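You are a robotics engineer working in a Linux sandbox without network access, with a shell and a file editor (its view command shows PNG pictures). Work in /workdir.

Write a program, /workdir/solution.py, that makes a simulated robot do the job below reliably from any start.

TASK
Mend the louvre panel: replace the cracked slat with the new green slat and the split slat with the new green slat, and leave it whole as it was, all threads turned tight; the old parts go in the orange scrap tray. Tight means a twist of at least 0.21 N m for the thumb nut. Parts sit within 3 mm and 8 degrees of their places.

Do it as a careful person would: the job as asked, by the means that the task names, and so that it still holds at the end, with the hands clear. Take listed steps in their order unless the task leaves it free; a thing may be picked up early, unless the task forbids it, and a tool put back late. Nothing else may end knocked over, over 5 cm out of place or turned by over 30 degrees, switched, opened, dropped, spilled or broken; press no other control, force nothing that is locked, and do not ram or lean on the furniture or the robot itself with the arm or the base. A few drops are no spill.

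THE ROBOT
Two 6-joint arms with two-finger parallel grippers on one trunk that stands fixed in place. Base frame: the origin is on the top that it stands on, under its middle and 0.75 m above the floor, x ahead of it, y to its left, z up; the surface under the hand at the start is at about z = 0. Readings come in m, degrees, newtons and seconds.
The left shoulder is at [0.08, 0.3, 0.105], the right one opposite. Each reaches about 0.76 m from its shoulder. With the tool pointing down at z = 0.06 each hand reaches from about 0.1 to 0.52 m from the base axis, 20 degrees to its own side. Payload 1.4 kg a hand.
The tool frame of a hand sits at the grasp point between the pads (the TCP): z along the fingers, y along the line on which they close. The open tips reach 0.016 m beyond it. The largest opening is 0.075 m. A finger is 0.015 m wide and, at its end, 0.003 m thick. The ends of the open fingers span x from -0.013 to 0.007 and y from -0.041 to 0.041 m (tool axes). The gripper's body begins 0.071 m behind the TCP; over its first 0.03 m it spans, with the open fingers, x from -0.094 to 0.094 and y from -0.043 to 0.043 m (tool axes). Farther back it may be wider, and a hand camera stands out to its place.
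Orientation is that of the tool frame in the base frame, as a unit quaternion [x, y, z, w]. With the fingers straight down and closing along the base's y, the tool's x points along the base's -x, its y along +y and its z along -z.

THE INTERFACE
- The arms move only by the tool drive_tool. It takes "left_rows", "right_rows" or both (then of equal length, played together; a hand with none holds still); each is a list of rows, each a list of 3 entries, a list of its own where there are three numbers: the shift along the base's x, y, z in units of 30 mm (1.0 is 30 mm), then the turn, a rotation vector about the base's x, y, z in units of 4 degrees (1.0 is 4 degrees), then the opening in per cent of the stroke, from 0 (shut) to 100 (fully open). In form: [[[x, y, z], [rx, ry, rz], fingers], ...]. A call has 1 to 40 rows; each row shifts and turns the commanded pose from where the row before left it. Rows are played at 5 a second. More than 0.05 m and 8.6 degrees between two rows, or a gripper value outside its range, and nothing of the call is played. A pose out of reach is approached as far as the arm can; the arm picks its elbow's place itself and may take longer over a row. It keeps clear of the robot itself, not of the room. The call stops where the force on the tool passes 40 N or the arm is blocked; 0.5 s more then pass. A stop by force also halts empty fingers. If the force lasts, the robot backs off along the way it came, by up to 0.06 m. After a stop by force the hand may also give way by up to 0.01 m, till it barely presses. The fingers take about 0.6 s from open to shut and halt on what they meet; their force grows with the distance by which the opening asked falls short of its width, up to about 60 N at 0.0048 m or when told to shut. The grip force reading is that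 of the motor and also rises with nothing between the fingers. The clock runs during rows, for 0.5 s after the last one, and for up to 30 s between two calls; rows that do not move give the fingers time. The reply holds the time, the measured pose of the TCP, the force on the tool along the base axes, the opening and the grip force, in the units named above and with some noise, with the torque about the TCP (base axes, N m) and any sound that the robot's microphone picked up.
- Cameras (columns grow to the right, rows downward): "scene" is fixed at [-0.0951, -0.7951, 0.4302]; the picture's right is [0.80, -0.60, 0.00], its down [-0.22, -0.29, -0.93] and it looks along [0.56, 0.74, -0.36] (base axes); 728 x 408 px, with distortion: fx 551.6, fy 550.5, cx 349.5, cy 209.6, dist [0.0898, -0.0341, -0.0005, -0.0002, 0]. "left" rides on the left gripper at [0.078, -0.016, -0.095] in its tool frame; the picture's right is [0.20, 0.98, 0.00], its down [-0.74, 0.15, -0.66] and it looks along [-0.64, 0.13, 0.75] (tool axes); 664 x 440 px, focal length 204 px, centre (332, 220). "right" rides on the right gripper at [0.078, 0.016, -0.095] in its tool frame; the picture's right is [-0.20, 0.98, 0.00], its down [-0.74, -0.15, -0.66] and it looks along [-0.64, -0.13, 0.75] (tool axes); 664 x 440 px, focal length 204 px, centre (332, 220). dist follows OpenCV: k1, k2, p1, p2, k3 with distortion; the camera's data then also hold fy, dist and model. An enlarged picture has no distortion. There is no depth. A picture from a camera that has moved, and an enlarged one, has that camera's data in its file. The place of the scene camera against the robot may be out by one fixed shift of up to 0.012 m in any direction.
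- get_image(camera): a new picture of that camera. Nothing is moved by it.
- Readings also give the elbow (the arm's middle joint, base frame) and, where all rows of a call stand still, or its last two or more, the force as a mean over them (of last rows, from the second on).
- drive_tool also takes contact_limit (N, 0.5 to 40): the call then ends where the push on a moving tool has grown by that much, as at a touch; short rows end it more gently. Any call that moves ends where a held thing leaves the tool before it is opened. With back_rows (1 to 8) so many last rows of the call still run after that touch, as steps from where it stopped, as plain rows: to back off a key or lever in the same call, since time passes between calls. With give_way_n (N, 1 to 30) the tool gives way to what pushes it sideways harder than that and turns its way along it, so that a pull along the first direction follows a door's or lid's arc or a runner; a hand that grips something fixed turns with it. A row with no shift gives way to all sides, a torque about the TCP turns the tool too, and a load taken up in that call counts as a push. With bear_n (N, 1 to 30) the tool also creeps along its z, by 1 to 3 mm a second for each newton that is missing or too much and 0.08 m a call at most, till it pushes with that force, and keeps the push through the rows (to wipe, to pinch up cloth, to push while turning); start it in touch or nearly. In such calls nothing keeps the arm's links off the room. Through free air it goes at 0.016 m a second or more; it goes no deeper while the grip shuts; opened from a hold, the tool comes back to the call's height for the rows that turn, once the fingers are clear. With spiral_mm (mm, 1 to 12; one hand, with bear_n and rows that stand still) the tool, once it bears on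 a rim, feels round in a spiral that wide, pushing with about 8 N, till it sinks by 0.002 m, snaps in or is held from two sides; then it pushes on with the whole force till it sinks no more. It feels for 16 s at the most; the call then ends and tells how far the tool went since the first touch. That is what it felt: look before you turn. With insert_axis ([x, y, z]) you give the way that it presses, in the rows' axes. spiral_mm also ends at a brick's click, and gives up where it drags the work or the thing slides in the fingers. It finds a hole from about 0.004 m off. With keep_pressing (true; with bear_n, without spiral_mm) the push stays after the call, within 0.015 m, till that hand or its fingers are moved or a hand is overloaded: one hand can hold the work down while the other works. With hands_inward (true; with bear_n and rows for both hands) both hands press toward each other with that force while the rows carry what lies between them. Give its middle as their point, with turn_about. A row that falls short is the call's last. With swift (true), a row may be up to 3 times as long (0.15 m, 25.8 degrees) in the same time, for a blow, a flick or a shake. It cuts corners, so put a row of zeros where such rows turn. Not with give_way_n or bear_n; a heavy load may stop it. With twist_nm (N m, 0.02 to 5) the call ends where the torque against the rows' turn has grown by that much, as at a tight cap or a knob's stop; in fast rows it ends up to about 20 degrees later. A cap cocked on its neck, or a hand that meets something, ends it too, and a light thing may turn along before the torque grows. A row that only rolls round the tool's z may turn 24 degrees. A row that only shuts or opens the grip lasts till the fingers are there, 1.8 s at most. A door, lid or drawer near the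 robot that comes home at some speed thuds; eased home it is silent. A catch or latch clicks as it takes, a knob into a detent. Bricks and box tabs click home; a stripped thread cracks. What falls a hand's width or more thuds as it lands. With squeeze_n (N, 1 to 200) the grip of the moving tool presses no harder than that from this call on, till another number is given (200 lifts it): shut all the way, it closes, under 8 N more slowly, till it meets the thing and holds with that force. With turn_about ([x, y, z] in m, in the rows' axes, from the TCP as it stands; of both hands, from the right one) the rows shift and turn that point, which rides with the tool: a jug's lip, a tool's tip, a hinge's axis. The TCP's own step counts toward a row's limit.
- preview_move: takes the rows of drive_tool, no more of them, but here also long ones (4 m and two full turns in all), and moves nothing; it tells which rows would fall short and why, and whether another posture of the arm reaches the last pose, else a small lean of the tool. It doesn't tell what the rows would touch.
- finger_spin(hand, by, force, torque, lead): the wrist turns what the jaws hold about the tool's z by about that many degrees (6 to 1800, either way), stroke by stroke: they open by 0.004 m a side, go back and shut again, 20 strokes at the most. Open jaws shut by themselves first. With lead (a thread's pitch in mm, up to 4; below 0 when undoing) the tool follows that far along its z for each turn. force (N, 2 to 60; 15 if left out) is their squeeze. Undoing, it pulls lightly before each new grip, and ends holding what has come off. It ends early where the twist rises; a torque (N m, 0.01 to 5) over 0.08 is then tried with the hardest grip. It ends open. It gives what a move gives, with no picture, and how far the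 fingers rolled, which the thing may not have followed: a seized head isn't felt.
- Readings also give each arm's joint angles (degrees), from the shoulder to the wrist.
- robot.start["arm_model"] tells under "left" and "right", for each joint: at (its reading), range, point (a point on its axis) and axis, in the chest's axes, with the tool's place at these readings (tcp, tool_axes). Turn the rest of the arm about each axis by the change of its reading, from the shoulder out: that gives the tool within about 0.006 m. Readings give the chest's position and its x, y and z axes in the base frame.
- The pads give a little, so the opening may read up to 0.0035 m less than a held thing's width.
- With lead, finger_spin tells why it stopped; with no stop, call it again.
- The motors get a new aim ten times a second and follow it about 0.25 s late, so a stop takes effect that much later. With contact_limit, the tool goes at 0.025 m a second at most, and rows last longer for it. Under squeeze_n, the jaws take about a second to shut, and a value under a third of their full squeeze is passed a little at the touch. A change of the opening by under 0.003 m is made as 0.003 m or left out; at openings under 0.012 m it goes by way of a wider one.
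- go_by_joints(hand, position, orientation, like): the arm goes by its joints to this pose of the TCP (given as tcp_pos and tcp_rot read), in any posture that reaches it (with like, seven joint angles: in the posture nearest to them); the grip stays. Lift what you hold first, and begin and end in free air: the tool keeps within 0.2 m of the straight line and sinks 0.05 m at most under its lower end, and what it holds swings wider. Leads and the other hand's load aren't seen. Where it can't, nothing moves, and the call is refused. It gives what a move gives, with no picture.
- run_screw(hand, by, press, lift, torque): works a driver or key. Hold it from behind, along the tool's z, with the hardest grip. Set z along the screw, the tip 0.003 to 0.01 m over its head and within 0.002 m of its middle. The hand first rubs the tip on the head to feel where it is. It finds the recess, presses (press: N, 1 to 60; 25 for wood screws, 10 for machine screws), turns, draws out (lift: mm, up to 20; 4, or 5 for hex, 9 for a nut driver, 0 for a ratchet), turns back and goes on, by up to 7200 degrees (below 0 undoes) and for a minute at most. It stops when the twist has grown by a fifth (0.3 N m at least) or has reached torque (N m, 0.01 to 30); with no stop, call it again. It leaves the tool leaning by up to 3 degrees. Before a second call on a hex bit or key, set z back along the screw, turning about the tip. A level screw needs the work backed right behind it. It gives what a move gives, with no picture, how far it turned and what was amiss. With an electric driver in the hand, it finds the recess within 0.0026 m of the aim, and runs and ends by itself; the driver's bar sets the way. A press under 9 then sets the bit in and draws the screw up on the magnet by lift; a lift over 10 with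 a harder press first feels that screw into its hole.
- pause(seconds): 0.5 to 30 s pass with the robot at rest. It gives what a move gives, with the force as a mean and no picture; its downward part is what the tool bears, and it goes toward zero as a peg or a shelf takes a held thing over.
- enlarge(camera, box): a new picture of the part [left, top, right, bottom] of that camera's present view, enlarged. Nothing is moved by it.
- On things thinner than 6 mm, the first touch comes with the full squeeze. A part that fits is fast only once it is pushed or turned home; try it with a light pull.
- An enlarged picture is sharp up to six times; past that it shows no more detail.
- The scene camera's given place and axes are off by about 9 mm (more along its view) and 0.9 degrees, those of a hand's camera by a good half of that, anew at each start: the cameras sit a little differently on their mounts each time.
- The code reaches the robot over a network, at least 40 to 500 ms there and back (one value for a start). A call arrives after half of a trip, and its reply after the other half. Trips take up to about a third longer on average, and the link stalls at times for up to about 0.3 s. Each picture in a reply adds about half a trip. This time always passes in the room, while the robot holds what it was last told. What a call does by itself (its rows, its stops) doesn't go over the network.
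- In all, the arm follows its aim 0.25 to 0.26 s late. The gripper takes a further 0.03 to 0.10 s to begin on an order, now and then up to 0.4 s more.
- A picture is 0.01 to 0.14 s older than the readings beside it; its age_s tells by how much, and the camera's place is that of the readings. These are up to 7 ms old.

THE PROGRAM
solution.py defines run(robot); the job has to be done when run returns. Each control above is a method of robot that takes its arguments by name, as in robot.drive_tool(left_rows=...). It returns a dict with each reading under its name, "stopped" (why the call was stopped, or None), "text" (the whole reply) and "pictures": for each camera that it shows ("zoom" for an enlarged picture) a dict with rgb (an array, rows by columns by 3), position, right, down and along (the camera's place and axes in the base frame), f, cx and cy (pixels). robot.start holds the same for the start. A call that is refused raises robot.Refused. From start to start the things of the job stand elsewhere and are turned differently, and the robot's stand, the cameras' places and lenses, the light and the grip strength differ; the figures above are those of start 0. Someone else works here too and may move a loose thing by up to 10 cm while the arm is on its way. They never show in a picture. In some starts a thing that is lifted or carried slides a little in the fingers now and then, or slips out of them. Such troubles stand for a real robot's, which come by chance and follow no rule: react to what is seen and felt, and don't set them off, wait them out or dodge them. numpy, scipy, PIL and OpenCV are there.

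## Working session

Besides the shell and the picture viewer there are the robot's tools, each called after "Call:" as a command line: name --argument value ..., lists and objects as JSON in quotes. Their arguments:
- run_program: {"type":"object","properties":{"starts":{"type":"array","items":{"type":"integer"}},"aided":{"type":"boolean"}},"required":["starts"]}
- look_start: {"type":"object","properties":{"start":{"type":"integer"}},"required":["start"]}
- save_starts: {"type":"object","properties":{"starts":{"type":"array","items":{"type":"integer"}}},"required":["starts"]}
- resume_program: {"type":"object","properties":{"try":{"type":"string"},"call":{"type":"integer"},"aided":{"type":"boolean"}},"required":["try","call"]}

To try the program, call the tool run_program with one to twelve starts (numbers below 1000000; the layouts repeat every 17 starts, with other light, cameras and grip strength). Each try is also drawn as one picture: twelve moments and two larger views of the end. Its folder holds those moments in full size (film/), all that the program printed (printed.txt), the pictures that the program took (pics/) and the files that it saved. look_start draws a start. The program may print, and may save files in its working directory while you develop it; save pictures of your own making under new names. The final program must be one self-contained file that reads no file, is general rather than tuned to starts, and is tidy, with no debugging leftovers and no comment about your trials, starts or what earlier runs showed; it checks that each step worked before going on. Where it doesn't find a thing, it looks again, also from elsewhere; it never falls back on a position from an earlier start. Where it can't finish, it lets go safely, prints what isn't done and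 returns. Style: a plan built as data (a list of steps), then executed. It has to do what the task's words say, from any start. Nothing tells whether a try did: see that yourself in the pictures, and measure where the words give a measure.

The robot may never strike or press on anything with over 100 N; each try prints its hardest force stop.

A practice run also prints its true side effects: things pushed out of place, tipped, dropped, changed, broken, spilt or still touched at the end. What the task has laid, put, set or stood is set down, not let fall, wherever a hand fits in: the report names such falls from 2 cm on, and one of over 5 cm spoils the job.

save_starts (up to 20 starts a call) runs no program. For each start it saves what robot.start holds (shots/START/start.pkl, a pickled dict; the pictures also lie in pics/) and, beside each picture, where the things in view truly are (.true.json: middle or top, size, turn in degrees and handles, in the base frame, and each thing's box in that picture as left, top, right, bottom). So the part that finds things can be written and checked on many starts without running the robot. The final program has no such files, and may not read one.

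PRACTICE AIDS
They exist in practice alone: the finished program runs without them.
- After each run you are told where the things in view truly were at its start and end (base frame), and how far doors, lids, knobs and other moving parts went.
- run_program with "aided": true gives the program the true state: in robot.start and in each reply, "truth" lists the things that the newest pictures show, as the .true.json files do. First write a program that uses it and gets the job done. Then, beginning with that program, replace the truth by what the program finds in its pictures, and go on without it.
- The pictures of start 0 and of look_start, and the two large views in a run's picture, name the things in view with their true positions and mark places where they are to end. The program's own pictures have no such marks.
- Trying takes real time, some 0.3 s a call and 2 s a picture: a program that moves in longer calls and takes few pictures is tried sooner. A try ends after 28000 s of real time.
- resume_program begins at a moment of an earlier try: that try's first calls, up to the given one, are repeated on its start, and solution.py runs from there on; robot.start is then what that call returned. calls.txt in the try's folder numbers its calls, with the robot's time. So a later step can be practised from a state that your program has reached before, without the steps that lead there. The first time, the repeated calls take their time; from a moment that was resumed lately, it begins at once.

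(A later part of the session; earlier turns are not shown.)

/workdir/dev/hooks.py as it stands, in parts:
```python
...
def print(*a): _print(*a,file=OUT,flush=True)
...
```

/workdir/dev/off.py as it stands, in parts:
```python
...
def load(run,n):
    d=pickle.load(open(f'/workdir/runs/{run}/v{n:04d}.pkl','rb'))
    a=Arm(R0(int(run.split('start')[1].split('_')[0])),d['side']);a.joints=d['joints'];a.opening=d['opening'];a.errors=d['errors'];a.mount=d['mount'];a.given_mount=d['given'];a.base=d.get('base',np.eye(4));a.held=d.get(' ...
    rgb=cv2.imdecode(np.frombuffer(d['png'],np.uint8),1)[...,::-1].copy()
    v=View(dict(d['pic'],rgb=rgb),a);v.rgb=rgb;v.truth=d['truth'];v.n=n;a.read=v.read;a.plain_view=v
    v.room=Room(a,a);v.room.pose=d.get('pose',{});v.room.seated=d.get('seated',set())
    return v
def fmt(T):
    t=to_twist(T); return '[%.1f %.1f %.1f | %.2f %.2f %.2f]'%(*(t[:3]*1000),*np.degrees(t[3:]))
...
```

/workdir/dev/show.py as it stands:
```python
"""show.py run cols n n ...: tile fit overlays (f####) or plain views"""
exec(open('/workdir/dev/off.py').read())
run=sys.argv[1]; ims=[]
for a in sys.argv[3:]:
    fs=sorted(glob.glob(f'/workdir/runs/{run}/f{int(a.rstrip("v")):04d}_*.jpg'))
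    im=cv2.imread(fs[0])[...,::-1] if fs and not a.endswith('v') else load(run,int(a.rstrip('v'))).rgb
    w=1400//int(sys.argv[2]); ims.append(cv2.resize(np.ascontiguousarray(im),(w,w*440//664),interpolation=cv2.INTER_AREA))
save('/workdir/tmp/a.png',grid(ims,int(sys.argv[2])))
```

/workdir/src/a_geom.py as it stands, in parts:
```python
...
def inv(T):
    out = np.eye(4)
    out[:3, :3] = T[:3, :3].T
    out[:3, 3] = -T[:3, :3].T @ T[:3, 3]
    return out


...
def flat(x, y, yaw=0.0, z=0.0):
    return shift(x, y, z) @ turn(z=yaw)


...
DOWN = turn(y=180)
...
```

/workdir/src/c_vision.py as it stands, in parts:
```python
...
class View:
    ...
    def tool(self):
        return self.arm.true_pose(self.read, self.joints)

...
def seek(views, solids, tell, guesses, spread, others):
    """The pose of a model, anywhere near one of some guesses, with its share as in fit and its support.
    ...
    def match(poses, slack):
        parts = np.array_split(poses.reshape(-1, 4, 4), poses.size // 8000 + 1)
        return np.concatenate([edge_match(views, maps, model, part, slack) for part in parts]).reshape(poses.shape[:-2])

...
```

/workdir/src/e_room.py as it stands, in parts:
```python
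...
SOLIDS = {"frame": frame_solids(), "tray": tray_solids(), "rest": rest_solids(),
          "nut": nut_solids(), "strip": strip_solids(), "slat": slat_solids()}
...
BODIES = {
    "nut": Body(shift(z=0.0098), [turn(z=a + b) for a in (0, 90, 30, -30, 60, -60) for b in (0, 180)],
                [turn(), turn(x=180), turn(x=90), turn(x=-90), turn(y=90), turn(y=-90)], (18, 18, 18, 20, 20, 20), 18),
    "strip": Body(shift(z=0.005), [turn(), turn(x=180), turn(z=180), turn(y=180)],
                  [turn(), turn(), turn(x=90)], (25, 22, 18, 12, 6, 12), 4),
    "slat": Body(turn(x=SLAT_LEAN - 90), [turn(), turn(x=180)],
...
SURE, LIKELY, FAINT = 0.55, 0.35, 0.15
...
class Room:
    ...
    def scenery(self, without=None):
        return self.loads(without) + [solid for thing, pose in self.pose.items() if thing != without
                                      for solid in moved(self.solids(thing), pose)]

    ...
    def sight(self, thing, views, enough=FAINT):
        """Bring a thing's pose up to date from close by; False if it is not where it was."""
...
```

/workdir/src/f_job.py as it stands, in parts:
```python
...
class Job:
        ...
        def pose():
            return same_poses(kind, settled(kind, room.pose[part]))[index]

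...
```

```bash
cd /workdir && awk '/=== step 0/,/=== step 3/' runs/023_start50/out.txt | cut -c1-200 | head -60; awk '/=== step 5/,/=== step 6/' runs/023_start50/out.txt | cut -c1-220 | tail -12; python3 dev/show.py 023_start50 3 746 749 753 746v 749v 764
```

```text
=== step 0 calibrate the right arm: call 0, clock 0, real 0
   fit [3] 56 [322.7 -196.8 -13.5 | -3.18 5.05 -2.58] moved [3.7 0.4 -13.5 | -3.35 4.93 1.42] 0.86
   fit [3] 56 [295.3 -211.3 -13.8 | -5.13 8.53 -2.56] moved [3.0 3.9 -13.8 | -5.42 8.35 1.43] 0.86
   fit [3] 56 [350.1 -182.4 -11.1 | -1.24 1.56 -2.59] moved [4.3 -3.1 -11.1 | -1.30 1.52 1.41] 0.86
   fit [3] 56 [334.5 -219.7 -10.4 | -6.64 3.12 -3.04] moved [6.2 4.7 -10.4 | -6.74 2.88 0.96] 0.86
   fit [3] 56 [310.7 -173.9 -14.8 | 0.28 6.96 -2.12] moved [3.7 -0.6 -14.8 | 0.04 6.97 1.87] 0.86
   fit [3] 56 [307.3 -234.1 -10.7 | -8.61 6.60 -2.88] moved [0.3 1.9 -10.7 | -8.61 6.60 -2.88] 0.86
   fit [3] 56 [283.2 -188.4 -15.0 | -1.65 10.47 -2.24] moved [-0.0 2.6 -15.0 | -2.01 10.40 1.75] 0.86
   fit [3] 56 [361.7 -205.4 -8.0 | -4.68 -0.35 -3.19] moved [6.6 1.1 -8.0 | -4.67 -0.51 0.81] 0.86
   fit [3] 56 [338.1 -159.4 -12.4 | 2.20 3.48 -2.00] moved [4.4 -4.1 -12.4 | 2.07 3.55 2.00] 0.85
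   fit [13] 56 [354.0 -178.5 -0.1 | 0.21 0.41 -2.60] moved [-3.5 1.5 -0.1 | 0.20 0.41 -0.11] 0.95
   fit [15] 56 [361.7 -178.4 0.3 | 0.23 0.18 -4.68] moved [1.0 2.1 0.3 | 0.22 0.19 0.17] 0.58
   fit [17] 56 [360.4 -181.7 0.8 | 0.15 -0.01 -6.13] moved [0.6 0.5 0.8 | 0.15 -0.00 -0.14] 0.88
   fit [19] 56 [356.6 -180.8 -0.2 | -0.03 -0.26 -6.12] moved [-4.4 1.0 -0.2 | -0.02 -0.27 0.01] 0.92
   fit [21] 56 [358.1 -176.9 -0.6 | 0.22 0.36 -5.48] moved [-1.1 3.0 -0.6 | 0.21 0.37 0.03] 0.68
   fit [23] 56 [358.7 -181.4 -0.5 | -0.04 0.51 -5.75] moved [-0.5 -0.7 -0.5 | -0.06 0.51 -0.22] 0.83
   fit [25] 56 [359.9 -181.1 -0.4 | 0.10 -0.11 -5.46] moved [0.1 0.6 -0.4 | 0.11 -0.10 0.07] 0.65
DEV 8 0.9695279185645604 [ 0.    0.08 -0.69 -5.44  0.03  2.96 -0.11  0.33 -0.01 -0.09 -0.38 -0.1 ] [1.5 -5.1 -6.6 | 0.18 -0.01 -0.08]
=== step 1 find the damaged slats: call 25, clock 40, real 65
   fit [27] 56 [359.7 -181.5 -0.4 | -0.24 -0.07 -5.42] moved [0.1 0.4 -0.4 | -0.23 -0.08 0.12] 0.79
DEV [0.    0.477 0.    0.    0.568 0.   ]
=== step 2 calibrate the left arm: call 27, clock 42, real 68
   fit [38] 56 [329.7 -199.1 6.9 | 0.89 0.82 -3.42] moved [-3.2 3.1 6.9 | 0.86 0.85 0.58] 0.45
   fit [38] 56 [311.0 -178.6 3.6 | -0.63 3.05 -4.45] moved [-0.8 2.8 3.6 | -0.73 3.03 -0.45] 0.71
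   fit [38] 56 [347.7 -227.7 5.3 | -6.28 2.99 -4.80] moved [-2.9 -1.5 5.3 | -6.38 2.77 -0.80] 0.24
   fit [38] 56 [348.0 -187.2 9.1 | -1.22 -2.56 -4.06] moved [-2.9 3.1 9.1 | -1.13 -2.60 -0.07] 0.71
   fit [38] 56 [309.7 -213.3 13.2 | -1.63 3.93 -4.04] moved [-5.3 3.8 13.2 | -1.77 3.87 -0.04] 0.46
   fit [38] 56 [330.7 -164.3 -1.6 | 1.89 -0.04 -4.11] moved [1.1 -0.8 -1.6 | 1.89 0.03 -0.11] 0.69
   fit [38] 56 [292.5 -190.6 2.9 | 1.67 6.54 -3.86] moved [-1.4 2.8 2.9 | 1.44 6.59 0.13] 0.47
   fit [38] 56 [368.5 -217.2 2.1 | -2.23 -0.66 -3.50] moved [0.3 -5.7 2.1 | -2.20 -0.74 0.50] 0.07
   fit [38] 56 [330.1 -238.6 10.6 | -1.03 -0.94 -3.42] moved [-2.7 2.7 10.6 | -1.00 -0.98 0.58] 0.07
   fit [40] 56 [328.9 -178.9 0.8 | -0.12 0.07 -4.65] moved [-2.1 -0.6 0.8 | -0.12 0.07 -0.15] 1.00
   fit [42] 56 [334.2 -178.4 1.3 | -0.47 0.10 -4.07] moved [3.2 -0.2 1.3 | -0.47 0.08 0.56] 0.65
   fit [44] 56 [334.9 -175.1 0.3 | -0.11 -0.05 -3.81] moved [-0.5 0.5 0.3 | -0.11 -0.05 -0.08] 0.83
   fit [46] 56 [334.7 -176.6 -4.9 | 0.52 0.41 -3.60] moved [-1.2 -0.2 -4.9 | 0.50 0.43 0.18] 0.95
   fit [48] 56 [332.9 -179.4 -0.1 | 0.22 -0.02 -4.94] moved [-2.6 -0.8 -0.1 | 0.22 -0.01 -0.82] 0.91
DEV 6 0.8556471166764197 [-0.01  0.87 -0.44  2.05  2.82 -0.17 -0.46  0.3  -0.14 -0.16  0.17 -0.2 ] [6.7 0.0 -1.8 | -0.03 0.03 -0.01]
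=== step 3 find the new slats and the tray: call 48, clock 74, real 115
   fit [219] 54 [355.7 -186.0 -0.4 | 0.11 0.14 -5.11] moved [1.4 -0.6 -0.4 | 0.11 0.14 -0.27] 0.67
DEV gripped [-0.2 -0.9 -1.1 | 0.37 -0.11 0.05] 0.0266
   fit [228] 52 [354.9 -185.6 -0.3 | 0.14 0.18 -5.00] moved [-0.8 0.3 -0.3 | 0.13 0.18 0.11] 0.71
> put_away right #228
   fit [230] 4 [445.3 -194.0 70.3 | 121.18 -132.73 -0.24] moved [-0.7 -0.1 0.3 | 0.02 0.01 -0.00] 0.51
DEV seek [230] [('0.021 0.46', '[445.3 -193.9 70.2 | 120.93 -132.58 -0.84]'), ('0.021 0.51', '[445.3 -194.1 70.4 | 121.84 -131.91 -0.16]'), ('0.021 0.46', '[445.3 -194.0 70.3 | 120.99 -132.40 -0.79]')]
DEV in hand [-0.2 0.0 -1.1 | 0.00 -0.11 0.00] -> [-0.9 -0.1 -0.8 | 0.02 -0.10 -0.00] 0.51
   fit [236] 4 [462.1 -393.9 40.0 | -121.85 132.02 -0.31] moved [0.1 -0.1 -0.2 | 0.00 -0.06 0.01] 0.79
DEV in hand [-0.9 -0.1 -0.8 | 0.02 -0.10 -0.00] -> [-0.9 -0.1 -1.0 | 0.00 -0.17 0.01] 0.79
> lay_down right #236
DEV set down [-0.1 -0.0 -1.3 | -0.09 -0.04 -0.01] [0.8 0.8 5.3] [ 0.06  0.06 -0.01]
=== step 6 take off the near strip: call 248, clock 376, real 784
```

View /workdir/tmp/a.png

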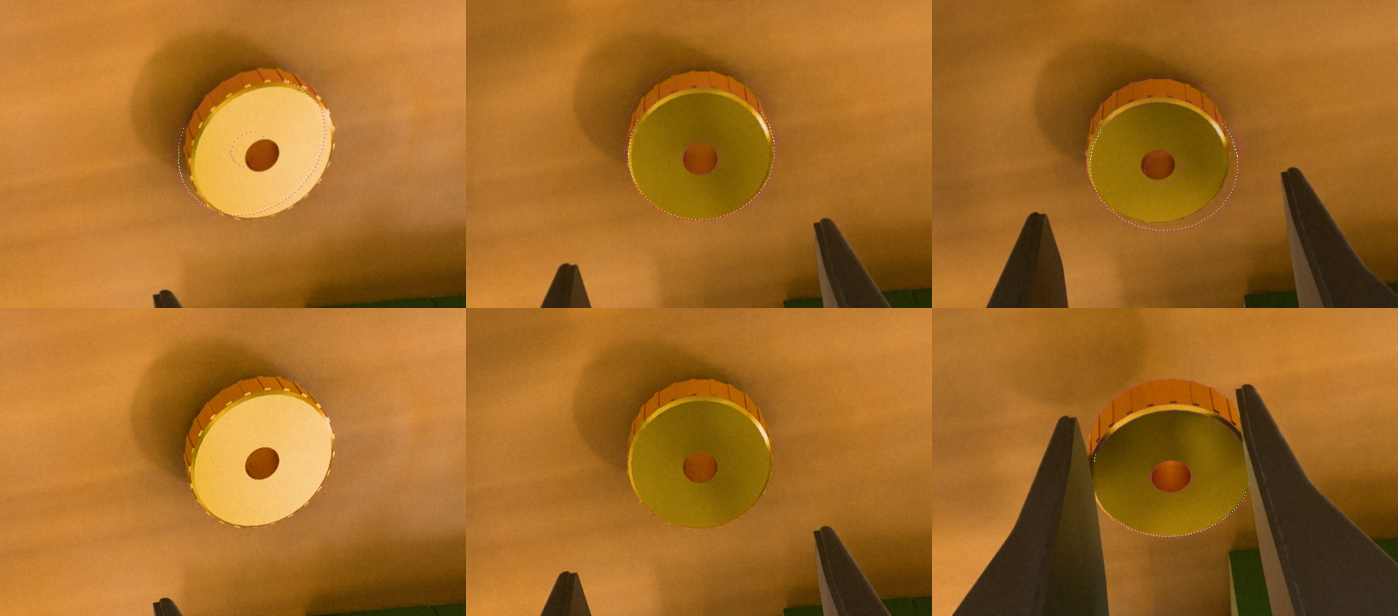

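```bash
cd /workdir && sed -n 90,322p src/c_vision.py; cat > tmp/t.py <<'E'
exec(open('/workdir/dev/off.py').read())
for n in (746,749,753):
    v=load('023_start50',n); part=('nut',1)
    before=flat(0.4601,-0.3915)
    p,s,o=seek([v],SOLIDS['nut'],is_brass,[before],(8,8,6,1,1,3),v.room.scenery(part))
    print(n,fmt(v.tool@DOWN),np.degrees(v.joints).round(1),fmt(p),s,o,[t['centre'] for t in v.truth if 'nut' in t['name']])
E
python3 tmp/t.py | grep -v DEV
```

```text
    return np.where(full & (off < 30), np.clip(off / 5 - 1, -1, 1), -1.0)


# ---------------------------------------------------------------- coarse search in a view from above

def search(view, look, around, reach, screens, count, cell=0.003):
    """The best places [(score, pose)] of a flat pattern that shows at each of some heights.

    tell(colours) is +1 on the thing's colour and -1 elsewhere. The pattern is a list of
    (half length in x, half length in y, expected value), each painted over the one before.
    """
    tell, patches, heights, yaws = look[:4]
    radius = int(np.hypot(*patches[0][:2]) / cell) + 1
    steps = np.arange(-int(reach / cell) - radius, int(reach / cell) + radius + 1) * cell
    x, y = np.meshgrid(around[0] + steps, around[1] + steps, indexing="ij")
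    layers = [view.colours(np.dstack([x, y, np.full_like(x, height)]), screens) for height in heights]
    plan = np.float32(np.min([tell(colours) * seen for colours, seen in layers], 0))
    u, v = np.mgrid[-radius:radius + 1, -radius:radius + 1] * cell
    scores = []
    for yaw in np.radians(yaws):
        a, b = u * np.cos(yaw) + v * np.sin(yaw), v * np.cos(yaw) - u * np.sin(yaw)
        pattern = np.zeros(u.shape, np.float32)
        for half_x, half_y, value in patches:
            pattern[(np.abs(a) <= half_x) & (np.abs(b) <= half_y)] = value
        for side in (pattern > 0, pattern < 0):
            pattern[side] /= 2 * side.sum()
        scores.append(cv2.matchTemplate(plan, pattern, cv2.TM_CCORR))
    best, best_yaw = np.max(scores, 0), np.argmax(scores, 0)
    x, y = x[radius:-radius, radius:-radius], y[radius:-radius, radius:-radius]
    found = []
    for _ in range(count):
        k = np.unravel_index(best.argmax(), best.shape)
        found.append((float(best[k]), flat(x[k], y[k], yaws[best_yaw[k]])))
        best[np.hypot(x - x[k], y - y[k]) < 0.03] = -1
    return found


# ---------------------------------------------------------------- fitting a model to the edges in pictures

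def model_edges(view, solids, others, pose):
    """Points on the visible edges of a model, their pixels and normals, and the step in greenness across them."""
    to_camera = inv(view.camera) @ pose
    eye = inv(to_camera)[:3, 3]
    points, tangents, owners = [], [], []
    for k, solid in enumerate(solids):
        faces_eye = solid.normals @ eye > solid.offsets
        for a, b, f, g, smooth in solid.edges:
            if faces_eye[f] != faces_eye[g] or (faces_eye[f] and not smooth):
                start, along = solid.corners[a], solid.corners[b] - solid.corners[a]
                length = np.linalg.norm(along) / np.linalg.norm(start + along / 2 - eye) * view.f
                n = int(np.clip(round(length / 5), 1, 150))
                points.append(start + (np.arange(n)[:, None] + 0.5) / n * along)
                tangents += [along] * n
                owners += [k] * n
    points, tangents, owners = np.vstack([np.zeros((0, 3))] + points), np.reshape(tangents, (-1, 3)), np.array(owners)
    keep = view.inside(apply(to_camera, points))
    points, tangents, owners = points[keep], tangents[keep] @ to_camera[:3, :3].T, owners[keep]
    local = apply(to_camera, points)
    pixels = view.pixels(local)
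    along = tangents[:, :2] * local[:, 2:] - local[:, :2] * tangents[:, 2:]
    normals = along[:, ::-1] * [1, -1] / (np.linalg.norm(along, axis=1)[:, None] + 1e-12)

    scene = solids + moved(view.hand() + list(others), inv(pose))
    colours = np.array([s.colour for s in scene] + [PLAIN])
    (depth_a, hit_a, face_a), (depth_b, hit_b, face_b) = [
        cast(scene, eye, view.rays(pixels + 0.8 * s * normals) @ to_camera[:3, :3]) for s in both(1)]
    slack = 1.5 * MM + 4 * local[:, 2] / view.f
    keep = ((hit_a == owners) | (hit_b == owners)) & (np.minimum(depth_a, depth_b) > local[:, 2] - slack)
    keep &= (colours[hit_a] != HAND) & (colours[hit_b] != HAND)
    keep &= (np.abs(depth_a - depth_b) > slack) | ((face_a * face_b).sum(1) < 0.85) | (colours[hit_a] != colours[hit_b])
    green_step = np.nan_to_num(GREENNESS[colours[hit_b]] - GREENNESS[colours[hit_a]])
    return points[keep], pixels[keep], normals[keep], green_step[keep]


def picture_edges(view, pixels, normals, green_step, reach):
    """Offsets and strengths of the three clearest edges across each model edge point."""
    steps = np.arange(-reach - 1.5, reach + 1.51, 0.5)
    across = pixels[:, None] + steps[None, :, None] * normals[:, None]
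    along = (normals[:, ::-1] * [-1, 1])[:, None]
    profile = np.mean([view.sample(across + a * along) for a in (-1.5, 0, 1.5)], 0)
    slope = np.linalg.norm(profile[:, 2:] - profile[:, :-2], axis=2)
    before, here, after = slope[:, :-2], slope[:, 1:-1], slope[:, 2:]
    peak = (here > before) & (here >= after)
    offsets = steps[2:-2] + peak * 0.25 * (after - before) / (np.abs(2 * here - before - after) + 1e-6)
    contrast = here / np.sqrt(profile[:, 2:-2].mean(2) + 10)
    green = np.pad(greenness(profile), ((0, 0), (2, 2)), mode="edge")
    agrees = np.clip((green[:, 8:] - green[:, :-8]) / (0.3 * green_step[:, None] + 1e-9), 0, 1)
    strength = peak * np.clip((contrast - 0.2) / 0.8, 0, 1) * np.where(green_step[:, None] != 0, agrees, 0.6)
    order = np.argsort(-strength - 1e-4 * here * peak, axis=1)[:, :3]
    return np.take_along_axis(offsets, order, 1), np.take_along_axis(strength, order, 1)


def fit(views, solids, guess, spread, others=(), reaches=(6, 3, 1.5)):
    """The pose of a model that fits the views, and the share of its edges that is found there.

    The share is that of the worst supported direction of motion, so it is low for a half match.
    spread: how far the pose may lie from the guess, along and about its own axes (mm, degrees).
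    reaches: how far edges are looked for in each round (mm).
    """
    prior = np.diag(np.r_[np.array(spread[:3]) * MM, np.radians(spread[3:])] ** -2.0)
    pose, share = guess, 0.0
    for reach_mm in reaches:
        measured = []
        for view in views:
            points, pixels, normals, green_step = model_edges(view, solids, others, pose)
            keep = (green_step != 0) | (reach_mm < 5) | (np.count_nonzero(green_step) < 30)
            if keep.sum() >= 8:
                points, pixels, normals, green_step = points[keep], pixels[keep], normals[keep], green_step[keep]
                to_camera = inv(view.camera)
                reach = max(2.5, round(reach_mm * MM * view.f / np.median(apply(to_camera @ pose, points)[:, 2])))
                telling = (green_step != 0) | (np.count_nonzero(green_step) < 30)
                measured.append((view, to_camera, reach, points, pixels, normals, telling,
                                 *picture_edges(view, pixels, normals, green_step, reach)))
        if sum(len(entry[3]) for entry in measured) < 20:
            return pose, 0.0
        for narrowing in np.geomspace(0.7, 0.15, 6):
            H, b = prior.copy(), -prior @ to_twist(inv(guess) @ pose)
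            expected, found = prior.copy(), prior.copy()
            for view, to_camera, reach, points, pixels, normals, telling, offsets, strengths in measured:
                sigma = max(reach * narrowing, 0.6)
                local = apply(to_camera @ pose, points)
                misses = offsets - ((view.pixels(local) - pixels) * normals).sum(1)[:, None]
                weights = strengths / (1 + (misses / sigma) ** 2) ** 2
                pick = np.arange(len(points)), weights.argmax(1)
                pull = np.c_[normals, -(normals * local[:, :2]).sum(1) / local[:, 2]] * view.f / local[:, 2:]
                pull = pull @ (to_camera @ pose)[:3, :3]
                J = np.c_[pull, np.cross(points, pull)]
                weight = weights[pick] / max(sigma, 1.5) ** 2
                H += J.T @ (J * weight[:, None])
                b += J.T @ (weight * misses[pick])
                near = np.abs(misses[pick]) < np.maximum(1.5, MM * view.f / local[:, 2])
                near &= telling & (strengths[pick] > 0.1)
                expected += J[telling].T @ J[telling]
                found += J[near].T @ J[near]
            pose = pose @ from_twist(np.linalg.solve(H, b))
        share = float(np.linalg.eigvals(np.linalg.solve(expected, found)).real.min())
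    return pose, share


# ---------------------------------------------------------------- wide search in all six freedoms

DIRECTIONS = 8


def edge_distances(view, tell, known):
    """For each direction and pixel: how far it is to an edge beside a thing's colour that known solids do not explain."""
    blur = 0.5 + view.f / 800
    root = cv2.GaussianBlur(np.sqrt(view.image + 25), (0, 0), blur)
    slopes = np.array([cv2.Sobel(root, cv2.CV_32F, *order) for order in ((1, 0), (0, 1))]) * 100 * blur
    dx, dy = np.take_along_axis(slopes, (slopes ** 2).sum(0).argmax(2)[None, ..., None], 3)[..., 0]
    least = max(50, 3.5 * np.percentile(np.hypot(dx, dy), 40))
    edges = cv2.Canny(np.int16(dx), np.int16(dy), least, 1.8 * least, L2gradient=True) > 0
    coloured = (tell(view.image) > 0) & (view.image.max(2) > 30)
    edges &= cv2.dilate(np.uint8(coloured), np.ones((2 * round(view.f / 70) + 1,) * 2)) > 0
    _, pixels, normals, _ = model_edges(view, list(known), (), np.eye(4))
    maps = []
    for direction in np.arange(DIRECTIONS) * np.pi / DIRECTIONS:
        along, limit = np.array([-np.sin(direction), np.cos(direction)]), np.sin(np.pi / DIRECTIONS)
        blank = np.uint8(~edges | (np.abs(dx * along[0] + dy * along[1]) > limit * np.hypot(dx, dy)))
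        strokes = pixels[np.abs(normals @ along) < 1.5 * limit][:, None] + np.outer(both(4), along)
        cv2.polylines(blank, list(np.int32(strokes)), False, 1, max(5, round(view.f / 90)))
        maps.append(cv2.distanceTransform(blank, cv2.DIST_L2, 3))
    return np.array(maps)


def edge_match(views, maps, model, poses, slack):
    """For a stack of poses: the share of a model's outline that lies within about slack of edges in the views."""
    points, tangents, first, second, smooth = model
    matched, total = 0, 1e-9
    for view, distances in zip(views, maps):
        to_camera = inv(view.camera) @ poses
        R, t = np.float32(to_camera[:, :3, :3]), np.float32(to_camera[:, :3, 3:])
        eye = -(R * t).sum(1)
        faces = [eye @ normals.T > (normals * points).sum(1) for normals in (first, second)]
        (x, y, z), (dx, dy, dz) = np.swapaxes(R @ np.float32(points.T) + t, 0, 1), np.swapaxes(R @ np.float32(tangents.T), 0, 1)
        z = np.maximum(z, 0.02)
        du, dv = dx - x / z * dz, dy - y / z * dz
        length = np.hypot(du, dv) * ((faces[0] != faces[1]) | (faces[0] & ~smooth))
        u, v = [np.clip(a / z * view.f + c, 0, n - 1).astype(int) for a, c, n in zip((x, y), view.centre, view.size)]
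        k = np.round(np.arctan2(-du, dv) / np.pi * DIRECTIONS).astype(int) % DIRECTIONS
        near = 1 / (1 + (distances[k, v, u] * z / (view.f * slack)) ** 2)
        inside = (0 < u) & (u < view.size[0] - 1) & (0 < v) & (v < view.size[1] - 1)
        matched, total = matched + (length * np.where(inside, near, 0.25)).sum(1), total + length.sum(1)
    return matched / total


def support(views, maps, solids, pose, others):
    """How much of a model's visible outline lies on edges in the views, less a third of all of it."""
    total = 0.0
    for view, distances in zip(views, maps):
        points, pixels, normals, _ = model_edges(view, solids, others, pose)
        scale = apply(inv(view.camera) @ pose, points)[:, 2] / view.f
        k = np.round(np.arctan2(normals[:, 1], normals[:, 0]) / np.pi * DIRECTIONS).astype(int) % DIRECTIONS
        miss = distances[k, np.int32(pixels[:, 1]), np.int32(pixels[:, 0])] / np.maximum(1.5, 0.6 * MM / scale)
        total += (scale * (1 / (1 + miss ** 2) - 1 / 3)).sum()
    return total


def seek(views, solids, tell, guesses, spread, others):
    """The pose of a model, anywhere near one of some guesses, with its share as in fit and its support.

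    spread: how far it may lie from a guess, along and about the model's own axes (mm, degrees).
    """
    random = np.random.default_rng(0)
    maps = [edge_distances(view, tell, others) for view in views]
    model = edge_points(solids, 0.008)
    size = np.ptp(model[0], axis=0)
    wide = np.r_[np.array(spread[:3]) * MM, np.radians(spread[3:])]
    narrow = np.minimum(wide, np.r_[np.maximum(size / 30, 2 * MM), 6 * MM / (size.sum() - size)])

    def match(poses, slack):
        parts = np.array_split(poses.reshape(-1, 4, 4), poses.size // 8000 + 1)
        return np.concatenate([edge_match(views, maps, model, part, slack) for part in parts]).reshape(poses.shape[:-2])

    fits = [(guesses[0], 0.0, 0.0)]
    for guess in guesses:
        poses = guess @ from_twist(random.normal(size=(6000, 6)) * wide)
        poses = poses[np.argsort(-match(poses, 4 * MM))[:32]]
        for scale in np.geomspace(2, 0.3, 24):
            steps = random.normal(size=(20, 6)) * narrow * scale * (random.random((20, 6)) < 0.5)
            tries = poses[:, None] @ from_twist(np.r_[np.zeros((1, 6)), steps])
            scores = match(tries, 2 * MM * scale ** 0.7)
            poses = tries[np.arange(len(tries)), scores.argmax(1)]
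        tried = []
        for pose in poses[np.argsort(-scores.max(1))]:
            fresh = len(tried) < 3 and all(distance(pose, other, 0.03) > 4 * MM for other in tried)
            if fresh and overlap(apply(pose, model[0]), others) < 8 * MM:
                tried.append(pose)
                pose, share = fit(views, solids, pose, np.minimum(spread, 8), others, (3, 1.5, 1.5))
                if overlap(apply(pose, model[0]), others) < 5 * MM:
                    fits.append((pose, share, support(views, maps, solids, pose, others)))
    print("DEV seek", [v.n for v in views], [("%.3f %.2f" % (m, s), fmt(p)) for p, s, m in sorted(fits, key=lambda entry: -entry[2])[:3]])
    return max(fits, key=lambda entry: entry[2])
746 [501.5 -390.9 81.4 | -0.10 -0.24 90.18] [ -6.2  40.4  60.1  85.4  89.8 -99.4] [455.1 -393.1 1.5 | -0.36 0.33 10.41] 0.9999999999999998 0.02840536177816957 [[0.181, -0.133, 0.007], [0.435, -0.393, 0.007]]
749 [461.3 -391.3 65.6 | 0.44 0.23 90.02] [ -6.8  30.8  79.4  76.5  89.9 -99.9] [459.5 -393.2 -0.4 | -0.37 0.11 -9.98] 0.8555372040745115 0.029948303437792128 [[0.181, -0.133, 0.007], [0.435, -0.393, 0.007]]
753 [457.6 -399.0 58.9 | -0.12 0.09 89.66] [  -7.8   29.9   82.3   73.9   90.1 -100.6] [459.9 -392.9 -0.5 | 0.15 0.61 -4.36] 0.8469023613159614 0.026132066742225367 [[0.181, -0.133, 0.007], [0.435, -0.393, 0.007]]
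```

```bash
cd /workdir && cat > dev/t30.py <<'E'
"""two-view against last-view estimates before a grip, judged by the look at the held part"""
exec(open('/workdir/dev/off.py').read())
import re
_p=print
def print(*a):
    if not str(a[0]).startswith('DEV'): _p(*a,flush=True)
num=lambda s:np.array([float(x) for x in re.findall(r'-?\d+\.\d+',s)])
for d in sorted(sum([glob.glob(f'/workdir/runs/{r}*_start*') for r in sys.argv[2:]],[])):
    run=d.split('/')[-1]; part=None; ns=None; g=None
    for l in open(d+'/out.txt'):
        if l.startswith('> pick_up'): part=eval(l[l.index('('):l.index(')')+1]); ns=[]; g=None
        elif l.startswith(('> take_out','> unscrew','TROUBLE','> lay_down')): part=None
        elif part and re.match(r'   fit \[\d+, \d+\]',l) and g is None: ns.append((eval(l[l.index('['):l.index(']')+1]),l.split()[-1]))
        elif part and l.startswith('DEV gripped'): g=num(l)
        elif part and g is not None and l.startswith('DEV in hand'):
            if part[0]==sys.argv[1] and len(ns)==2:
                a,b=l.split('->'); a=num(a); b=num(b)
                v0,v1,v2=[load(run,n) for n in (*ns[0][0],ns[1][0][1])]
                room=v1.room; room.loads=lambda without=None:[]
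                before=room.pose[part]
                room.sight(part,[v0,v1],LIKELY); room.sight(part,[v0,v2],LIKELY); two=room.pose[part]
                room.pose[part]=before; s1=room.sight(part,[v1],SURE); s2=room.sight(part,[v2],SURE); one=room.pose[part]
                c=BODIES[part[0]].axes
                dd=(inv(v2.tool)@one@c-inv(v2.tool)@two@c)[:3,3]*1000
                e=(b[:3]-a[:3])
                print(run,part,v2.n,'two-view error x %5.1f z %5.1f (%s %s; hand %.2f) | last only x %5.1f z %5.1f  dy %4.1f %d%d'%(e[0],e[2],ns[0][1],ns[1][1],b[6],e[0]-dd[0],e[2]-dd[2],dd[1],s1,s2))
            part=None
E
(python3 dev/t30.py nut 023 019 > tmp/o1.txt &  python3 dev/t30.py nut 017 016 > tmp/o2.txt; wait); cat tmp/o1.txt tmp/o2.txt | sed 's/two-view error//; s/_start/ /' | cut -c1-130
```

```text
019 2 ('nut', 1) 341  x   1.2 z  -0.6 (0.88 0.88; hand 0.87) | last only x   0.8 z  -0.2  dy  0.1 11
019 2 ('nut', 1) 1174  x  -1.6 z   0.1 (0.87 0.86; hand 0.71) | last only x  -1.6 z   0.5  dy  0.2 11
019 2 ('nut', 1) 1212  x   0.0 z  -1.4 (0.96 0.79; hand 0.61) | last only x  -1.2 z   0.4  dy  0.5 11
019 2 ('nut', -1) 1345  x   0.8 z  -0.8 (0.91 0.89; hand 0.82) | last only x   0.2 z   0.3  dy  0.4 11
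019 34 ('nut', 1) 240  x   4.9 z  -7.6 (0.24 0.16; hand 0.31) | last only x   2.3 z  -7.1  dy -1.0 00
019 34 ('nut', 1) 768  x  -2.1 z   0.6 (0.77 0.82; hand 0.83) | last only x  -2.1 z   0.4  dy -0.1 11
019 34 ('nut', -1) 978  x  -1.0 z  -0.5 (0.91 1.00; hand 0.84) | last only x  -1.0 z  -0.7  dy -0.1 11
019 35 ('nut', 1) 914  x  -0.3 z   0.0 (0.85 0.83; hand 0.73) | last only x  -0.6 z   0.2  dy -0.0 11
019 35 ('nut', 1) 951  x  -2.0 z   3.1 (0.45 0.44; hand 0.56) | last only x  -0.8 z  -1.7  dy  0.2 00
019 35 ('nut', -1) 1087  x   0.5 z  -1.1 (0.85 0.93; hand 0.94) | last only x   0.4 z  -0.7  dy  0.2 11
019 37 ('nut', -1) 149  x   1.6 z  -1.4 (0.48 0.58; hand 0.58) | last only x   0.6 z   0.2  dy  1.1 00
019 37 ('nut', 1) 772  x   0.8 z  -1.5 (0.78 0.80; hand 0.91) | last only x  -0.3 z   0.1  dy  0.2 11
019 37 ('nut', -1) 978  x   0.4 z  -0.5 (0.86 0.83; hand 1.00) | last only x   0.0 z   0.0  dy  0.0 11
019 39 ('nut', 1) 267  x   0.9 z   0.5 (0.43 0.56; hand 0.49) | last only x   0.3 z  -0.9  dy  0.5 00
019 39 ('nut', 1) 1030  x  -0.8 z   0.3 (0.87 0.88; hand 0.48) | last only x  -0.2 z  -0.0  dy  0.3 11
019 39 ('nut', 1) 1066  x   2.8 z  -2.0 (0.88 0.65; hand 0.64) | last only x   1.6 z  -0.2  dy  0.0 11
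019 39 ('nut', -1) 1197  x   0.9 z  -0.8 (0.93 0.66; hand 0.94) | last only x   0.3 z   0.6  dy  0.5 11
019 41 ('nut', -1) 155  x  -1.0 z   0.5 (0.35 0.49; hand 0.52) | last only x   0.6 z  -0.7  dy  0.1 00
019 41 ('nut', 1) 1017  x  -1.9 z   2.0 (0.83 0.87; hand 0.63) | last only x  -0.8 z   0.1  dy -0.4 11
019 42 ('nut', 1) 796  x  -2.0 z   1.5 (0.56 0.91; hand 0.84) | last only x  -0.4 z   0.1  dy  0.0 11
019 42 ('nut', 1) 833  x  -1.3 z   0.3 (0.56 0.60; hand 0.57) | last only x  -1.0 z  -1.0  dy  0.0 00
019 42 ('nut', -1) 969  x   0.1 z  -0.8 (0.80 0.73; hand 0.77) | last only x  -0.2 z   0.3  dy  0.5 11
019 44 ('nut', 1) 725  x  -1.7 z   1.6 (0.82 0.78; hand 0.21) | last only x  -0.1 z   1.1  dy  0.3 11
019 44 ('nut', -1) 860  x  -0.6 z  -0.2 (0.90 0.98; hand 0.44) | last only x  -0.5 z  -0.3  dy -0.0 11
019 46 ('nut', 1) 866  x  -2.3 z   0.8 (0.55 0.76; hand 0.55) | last only x  -0.1 z  -0.6  dy  0.0 11
019 46 ('nut', 1) 903  x  -1.4 z   1.8 (0.55 0.61; hand 0.54) | last only x  -0.3 z  -1.3  dy  1.1 00
019 46 ('nut', -1) 1058  x  -1.3 z   1.2 (0.66 0.66; hand 0.56) | last only x  -0.6 z   0.9  dy  0.2 11
019 48 ('nut', 1) 789  x  -2.3 z   0.1 (0.87 0.85; hand 0.40) | last only x  -2.1 z  -0.0  dy  0.1 11
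019 48 ('nut', -1) 930  x  -0.2 z  -1.4 (0.85 0.73; hand 0.89) | last only x  -0.6 z  -0.1  dy  0.5 11
023 20 ('nut', 1) 721  x  -2.9 z   0.3 (0.67 0.52; hand 0.28) | last only x  -2.5 z   1.6  dy  0.7 11
023 20 ('nut', -1) 858  x   0.0 z  -1.4 (0.80 0.74; hand 0.85) | last only x  -0.3 z   0.3  dy  0.7 11
023 33 ('nut', 1) 739  x  -5.4 z   8.3 (0.78 0.61; hand 0.58) | last only x  -0.1 z   0.1  dy -1.9 10
023 33 ('nut', -1) 884  x  -0.6 z   1.1 (1.00 0.96; hand 1.00) | last only x  -0.3 z   0.5  dy -0.2 11
023 34 ('nut', 1) 748  x  -1.5 z   0.5 (0.86 0.97; hand 0.73) | last only x  -0.9 z  -0.2  dy -0.1 11
023 34 ('nut', -1) 941  x  -0.9 z   0.0 (0.92 0.97; hand 0.93) | last only x  -0.7 z  -0.1  dy  0.0 11
023 37 ('nut', 1) 720  x   0.2 z  -0.1 (0.77 0.76; hand 0.83) | last only x   0.5 z  -0.1  dy  0.3 11
023 37 ('nut', -1) 930  x   1.9 z  -1.2 (0.78 0.89; hand 0.86) | last only x   0.8 z   0.5  dy  0.3 01
023 41 ('nut', 1) 720  x  -0.7 z  -0.2 (0.91 0.87; hand 0.87) | last only x  -1.3 z   0.5  dy  0.1 11
023 41 ('nut', -1) 869  x   0.2 z  -1.6 (0.85 0.57; hand 1.00) | last only x  -0.1 z  -0.5  dy  0.4 11
023 47 ('nut', 1) 699  x  -1.4 z   0.3 (0.72 0.85; hand 0.23) | last only x  -1.2 z   0.2  dy  0.1 11
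023 47 ('nut', -1) 871  x  -0.3 z   0.1 (0.88 0.88; hand 0.85) | last only x  -0.5 z   0.9  dy  0.3 11
023 50 ('nut', 1) 753  x  -7.9 z  12.0 (0.26 0.51; hand 0.32) | last only x  -2.5 z   0.3  dy -2.1 11
023 50 ('nut', -1) 904  x  -1.2 z   1.6 (0.78 0.92; hand 0.65) | last only x  -0.5 z   0.4  dy -0.1 11
023 52 ('nut', 1) 777  x  -0.1 z  -2.4 (0.58 0.62; hand 0.75) | last only x  -2.0 z   0.1  dy  0.2 11
023 52 ('nut', -1) 911  x   0.1 z  -0.1 (0.87 0.96; hand 0.64) | last only x  -0.3 z   0.4  dy  0.0 11
023 56 ('nut', 1) 701  x  -2.0 z   1.7 (0.83 0.88; hand 0.09) | last only x  -1.1 z   0.8  dy  0.0 11
023 56 ('nut', -1) 845  x   0.3 z   0.0 (0.88 1.00; hand 0.90) | last only x   0.1 z   0.3  dy  0.1 11
023 59 ('nut', 1) 722  x  -2.4 z  -0.4 (0.80 0.59; hand 0.47) | last only x  -2.4 z   0.5  dy  0.6 11
023 59 ('nut', -1) 881  x   1.2 z  -1.6 (0.73 0.61; hand 0.90) | last only x   0.3 z   0.7  dy  0.7 11
023 62 ('nut', 1) 855  x  -1.3 z  -2.1 (0.75 0.50; hand 1.00) | last only x  -1.9 z  -0.0  dy  0.7 11
023 62 ('nut', -1) 997  x   0.8 z  -2.5 (0.88 0.93; hand 0.91) | last only x  -0.5 z  -0.6  dy  0.3 11
023 7 ('nut', 1) 252  x   0.8 z   0.1 (0.40 0.48; hand 0.54) | last only x   0.3 z  -0.8  dy  0.3 00
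023 7 ('nut', 1) 776  x  -2.6 z   2.2 (0.85 0.85; hand 0.88) | last only x  -2.0 z   1.1  dy -0.2 11
023 7 ('nut', -1) 916  x   0.0 z  -0.2 (0.89 0.89; hand 0.88) | last only x  -0.1 z   0.2  dy  0.2 11
017 34 ('nut', 1) 236  x  -0.5 z  -0.5 (0.52 0.65; hand 0.59) | last only x  -0.9 z  -0.1  dy  0.0 01
017 34 ('nut', 1) 771  x  -0.5 z  -1.2 (0.90 0.89; hand 0.83) | last only x  -1.8 z   0.5  dy  0.2 11
017 34 ('nut', -1) 909  x  -1.5 z   1.0 (0.89 1.00; hand 0.93) | last only x  -1.0 z   0.1  dy -0.3 11
017 36 ('nut', 1) 805  x  -2.1 z   0.8 (0.83 0.91; hand 0.82) | last only x  -1.4 z  -0.3  dy -0.1 11
017 36 ('nut', 1) 853  x  -1.4 z   1.1 (0.52 0.40; hand 0.52) | last only x  -1.6 z  -2.7  dy  1.0 00
017 36 ('nut', -1) 984  x   0.0 z  -1.2 (0.71 0.59; hand 0.95) | last only x  -0.8 z   0.5  dy  0.7 11
017 37 ('nut', 1) 750  x   0.6 z  -1.1 (0.78 0.92; hand 0.75) | last only x  -0.1 z   0.1  dy  0.2 11
017 37 ('nut', -1) 880  x   2.3 z  -1.6 (0.74 0.78; hand 0.86) | last only x   1.1 z   0.3  dy  0.5 11
017 38 ('nut', -1) 147  x   1.5 z  -2.2 (0.36 0.37; hand 0.90) | last only x  -0.7 z  -0.4  dy -0.1 00
017 38 ('nut', 1) 279  x  -1.4 z   0.6 (0.48 0.50; hand 0.21) | last only x  -0.3 z  -2.5  dy -0.2 00
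017 39 ('nut', 1) 856  x  -0.7 z  -0.5 (0.82 0.86; hand 0.47) | last only x  -1.3 z   0.5  dy  0.1 11
017 39 ('nut', 1) 1019  x   0.0 z  -1.5 (0.78 0.91; hand 1.00) | last only x  -0.2 z  -1.2  dy  0.0 11
017 39 ('nut', -1) 1146  x   0.3 z  -0.7 (0.89 0.80; hand 1.00) | last only x   0.4 z  -0.1  dy  0.4 11
017 40 ('nut', 1) 905  x  -0.7 z   1.4 (0.15 0.96; hand 0.91) | last only x   0.7 z   0.2  dy -0.5 11
017 40 ('nut', -1) 1043  x  -0.8 z   0.6 (0.81 0.89; hand 0.31) | last only x  -0.7 z   1.2  dy  0.4 11
017 41 ('nut', -1) 148  x   0.2 z  -0.7 (0.60 0.61; hand 0.84) | last only x  -0.2 z   0.3  dy  0.2 01
017 42 ('nut', 1) 868  x  -1.7 z   0.3 (0.89 0.89; hand 0.75) | last only x  -1.5 z   0.2  dy  0.0 11
017 42 ('nut', -1) 997  x   0.6 z  -0.2 (0.80 0.94; hand 0.84) | last only x   0.2 z   0.6  dy  0.2 11
017 44 ('nut', 1) 1002  x  -1.2 z   1.4 (0.77 0.88; hand 0.69) | last only x   0.5 z   0.3  dy  0.2 11
017 44 ('nut', -1) 1131  x  -0.7 z  -1.0 (0.97 0.92; hand 0.16) | last only x  -1.1 z  -0.5  dy  0.0 11
```

```bash
cd /workdir && (python3 dev/t30.py strip 023 > tmp/o1.txt &  python3 dev/t30.py slat 023 > tmp/o2.txt; wait); cat tmp/o1.txt tmp/o2.txt | sed 's/two-view error//; s/_start/ /' | cut -c1-130
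```

```text
023 20 ('strip', 1) 614  x   1.4 z  -1.4 (1.00 1.00; hand 1.00) | last only x   1.2 z  -0.7  dy  0.1 11
023 20 ('strip', -1) 666  x   1.1 z  -1.8 (1.00 1.00; hand 1.00) | last only x   0.7 z  -0.7  dy  0.2 11
023 33 ('strip', 1) 628  x   0.3 z   0.5 (1.00 1.00; hand 1.00) | last only x  -0.6 z   1.3  dy  0.2 11
023 33 ('strip', -1) 687  x   0.7 z   0.0 (1.00 1.00; hand 1.00) | last only x  -0.3 z   1.3  dy  0.3 11
023 34 ('strip', 1) 644  x   2.2 z  -2.1 (1.00 1.00; hand 1.00) | last only x   1.0 z  -0.3  dy  0.5 11
023 34 ('strip', -1) 696  x   2.2 z  -3.1 (0.92 1.00; hand 1.00) | last only x   0.3 z  -0.2  dy  0.8 11
023 37 ('strip', 1) 594  x   2.0 z  -0.6 (1.00 1.00; hand 1.00) | last only x   1.3 z   0.1  dy  0.1 11
023 37 ('strip', -1) 646  x   2.0 z  -2.1 (1.00 1.00; hand 1.00) | last only x   0.8 z  -0.3  dy  0.4 11
023 41 ('strip', 1) 616  x   0.7 z   0.3 (1.00 1.00; hand 1.00) | last only x  -0.3 z   2.2  dy  0.3 11
023 41 ('strip', -1) 666  x   2.5 z  -3.2 (1.00 1.00; hand 1.00) | last only x   1.2 z  -1.1  dy  0.4 11
023 47 ('strip', 1) 594  x   0.7 z  -1.1 (1.00 1.00; hand 1.00) | last only x   0.2 z   0.7  dy  0.3 11
023 47 ('strip', -1) 643  x   1.0 z  -1.3 (1.00 1.00; hand 1.00) | last only x   0.2 z   0.5  dy  0.3 11
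023 50 ('strip', 1) 645  x   0.8 z  -0.8 (1.00 1.00; hand 1.00) | last only x   0.6 z  -0.3  dy  0.1 11
023 50 ('strip', -1) 700  x  -0.1 z   0.4 (1.00 0.89; hand 1.00) | last only x   0.1 z   0.0  dy -0.1 11
023 52 ('strip', 1) 630  x   1.8 z  -1.3 (1.00 1.00; hand 1.00) | last only x   0.4 z   0.4  dy  0.4 11
023 52 ('strip', -1) 678  x   1.9 z  -2.7 (0.97 0.85; hand 1.00) | last only x   0.3 z   0.2  dy  0.6 11
023 56 ('strip', 1) 598  x   2.5 z  -3.6 (0.82 0.70; hand 1.00) | last only x   0.0 z   0.7  dy  1.2 11
023 56 ('strip', -1) 650  x   1.6 z  -2.5 (1.00 1.00; hand 1.00) | last only x  -1.3 z   0.3  dy  0.8 11
023 59 ('strip', 1) 594  x   1.9 z  -3.6 (1.00 0.93; hand 1.00) | last only x   0.3 z  -0.8  dy  0.6 11
023 59 ('strip', -1) 668  x   2.0 z  -3.1 (0.97 1.00; hand 1.00) | last only x   1.1 z  -1.1  dy  0.4 11
023 62 ('strip', 1) 750  x   2.7 z  -3.0 (1.00 1.00; hand 1.00) | last only x   1.7 z  -1.2  dy  0.5 11
023 62 ('strip', -1) 800  x   4.8 z  -5.1 (0.72 0.77; hand 1.00) | last only x   2.2 z  -0.9  dy  1.1 11
023 7 ('strip', 1) 668  x   1.7 z  -0.9 (1.00 1.00; hand 1.00) | last only x   1.2 z   0.3  dy  0.2 11
023 7 ('strip', -1) 723  x   1.3 z  -0.7 (1.00 1.00; hand 1.00) | last only x   0.9 z   0.7  dy  0.3 11
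023 20 ('slat', 'new 0') 402  x   0.1 z  -2.1 (0.38 0.49; hand 0.97) | last only x   2.6 z  -1.4  dy -4.1 00
023 20 ('slat', 'new 1') 539  x   2.9 z  -5.9 (0.34 0.56; hand 0.99) | last only x   3.1 z  -2.7  dy  0.9 10
023 33 ('slat', 'new 0') 396  x   0.1 z   2.9 (0.65 0.74; hand 1.00) | last only x   2.1 z  -0.2  dy -1.4 10
023 33 ('slat', 'new 1') 553  x  -0.1 z   3.4 (0.34 0.95; hand 1.00) | last only x   0.9 z   0.6  dy -2.9 00
023 34 ('slat', 'new 0') 420  x   0.3 z  -1.2 (0.62 0.91; hand 1.00) | last only x   0.1 z  -3.8  dy -0.3 11
023 34 ('slat', 'new 1') 574  x   1.8 z  -5.1 (0.53 0.58; hand 1.00) | last only x   2.0 z  -6.3  dy -0.2 11
023 37 ('slat', 'new 0') 380  x   0.1 z  -0.6 (0.38 0.80; hand 1.00) | last only x   0.1 z  -2.6  dy  0.2 11
023 37 ('slat', 'new 1') 525  x  -0.4 z  -0.7 (0.50 0.85; hand 1.00) | last only x  -0.5 z  -2.0  dy -0.2 11
023 41 ('slat', 'new 0') 390  x   1.4 z  -4.3 (0.50 0.68; hand 1.00) | last only x   3.1 z  -5.5  dy -1.4 10
023 41 ('slat', 'new 1') 542  x   0.5 z  -5.3 (0.75 0.59; hand 1.00) | last only x   0.6 z  -8.4  dy -0.4 11
023 47 ('slat', 'new 0') 388  x  -0.1 z   0.5 (0.66 0.71; hand 0.99) | last only x   5.7 z  -2.0  dy -7.0 00
023 47 ('slat', 'new 1') 521  x   0.3 z  -1.4 (0.60 0.77; hand 1.00) | last only x   3.1 z  -6.2  dy -1.2 10
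023 50 ('slat', 'new 0') 423  x  -0.1 z   1.0 (0.32 1.00; hand 1.00) | last only x   6.6 z   1.0  dy -1.9 00
023 50 ('slat', 'new 1') 566  x  -0.3 z   0.7 (0.63 0.93; hand 1.00) | last only x   0.9 z  -0.5  dy -0.1 11
023 52 ('slat', 'new 0') 405  x   0.2 z  -0.1 (0.59 0.70; hand 0.99) | last only x   0.7 z  -2.6  dy -0.4 11
023 52 ('slat', 'new 1') 557  x   0.3 z  -1.3 (0.80 1.00; hand 1.00) | last only x   0.7 z  -4.8  dy -0.3 11
023 56 ('slat', 'new 0') 392  x   1.2 z  -4.2 (0.44 0.70; hand 1.00) | last only x   1.2 z  -5.3  dy -0.1 11
023 56 ('slat', 'new 1') 523  x   0.8 z  -2.0 (0.41 0.55; hand 1.00) | last only x   0.9 z  -4.0  dy -0.1 11
023 59 ('slat', 'new 0') 385  x  -0.2 z   1.7 (0.78 0.88; hand 1.00) | last only x   1.9 z   0.4  dy -1.3 10
023 59 ('slat', 'new 1') 520  x  -0.1 z  -1.1 (0.63 0.91; hand 1.00) | last only x   0.3 z  -6.4  dy -0.7 11
023 62 ('slat', 'new 0') 518  x   1.5 z  -2.4 (0.52 0.80; hand 1.00) | last only x   1.5 z  -3.7  dy -0.3 11
023 62 ('slat', 'new 1') 671  x   0.5 z   1.0 (0.70 0.33; hand 1.00) | last only x   0.8 z   1.1  dy  0.5 11
023 7 ('slat', 'new 0') 461  x   0.4 z   1.7 (0.44 0.87; hand 1.00) | last only x   5.0 z  -0.8  dy -4.8 00
023 7 ('slat', 'new 1') 593  x   1.0 z  -0.3 (0.55 0.48; hand 1.00) | last only x   4.3 z  -2.2  dy -4.2 00
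```

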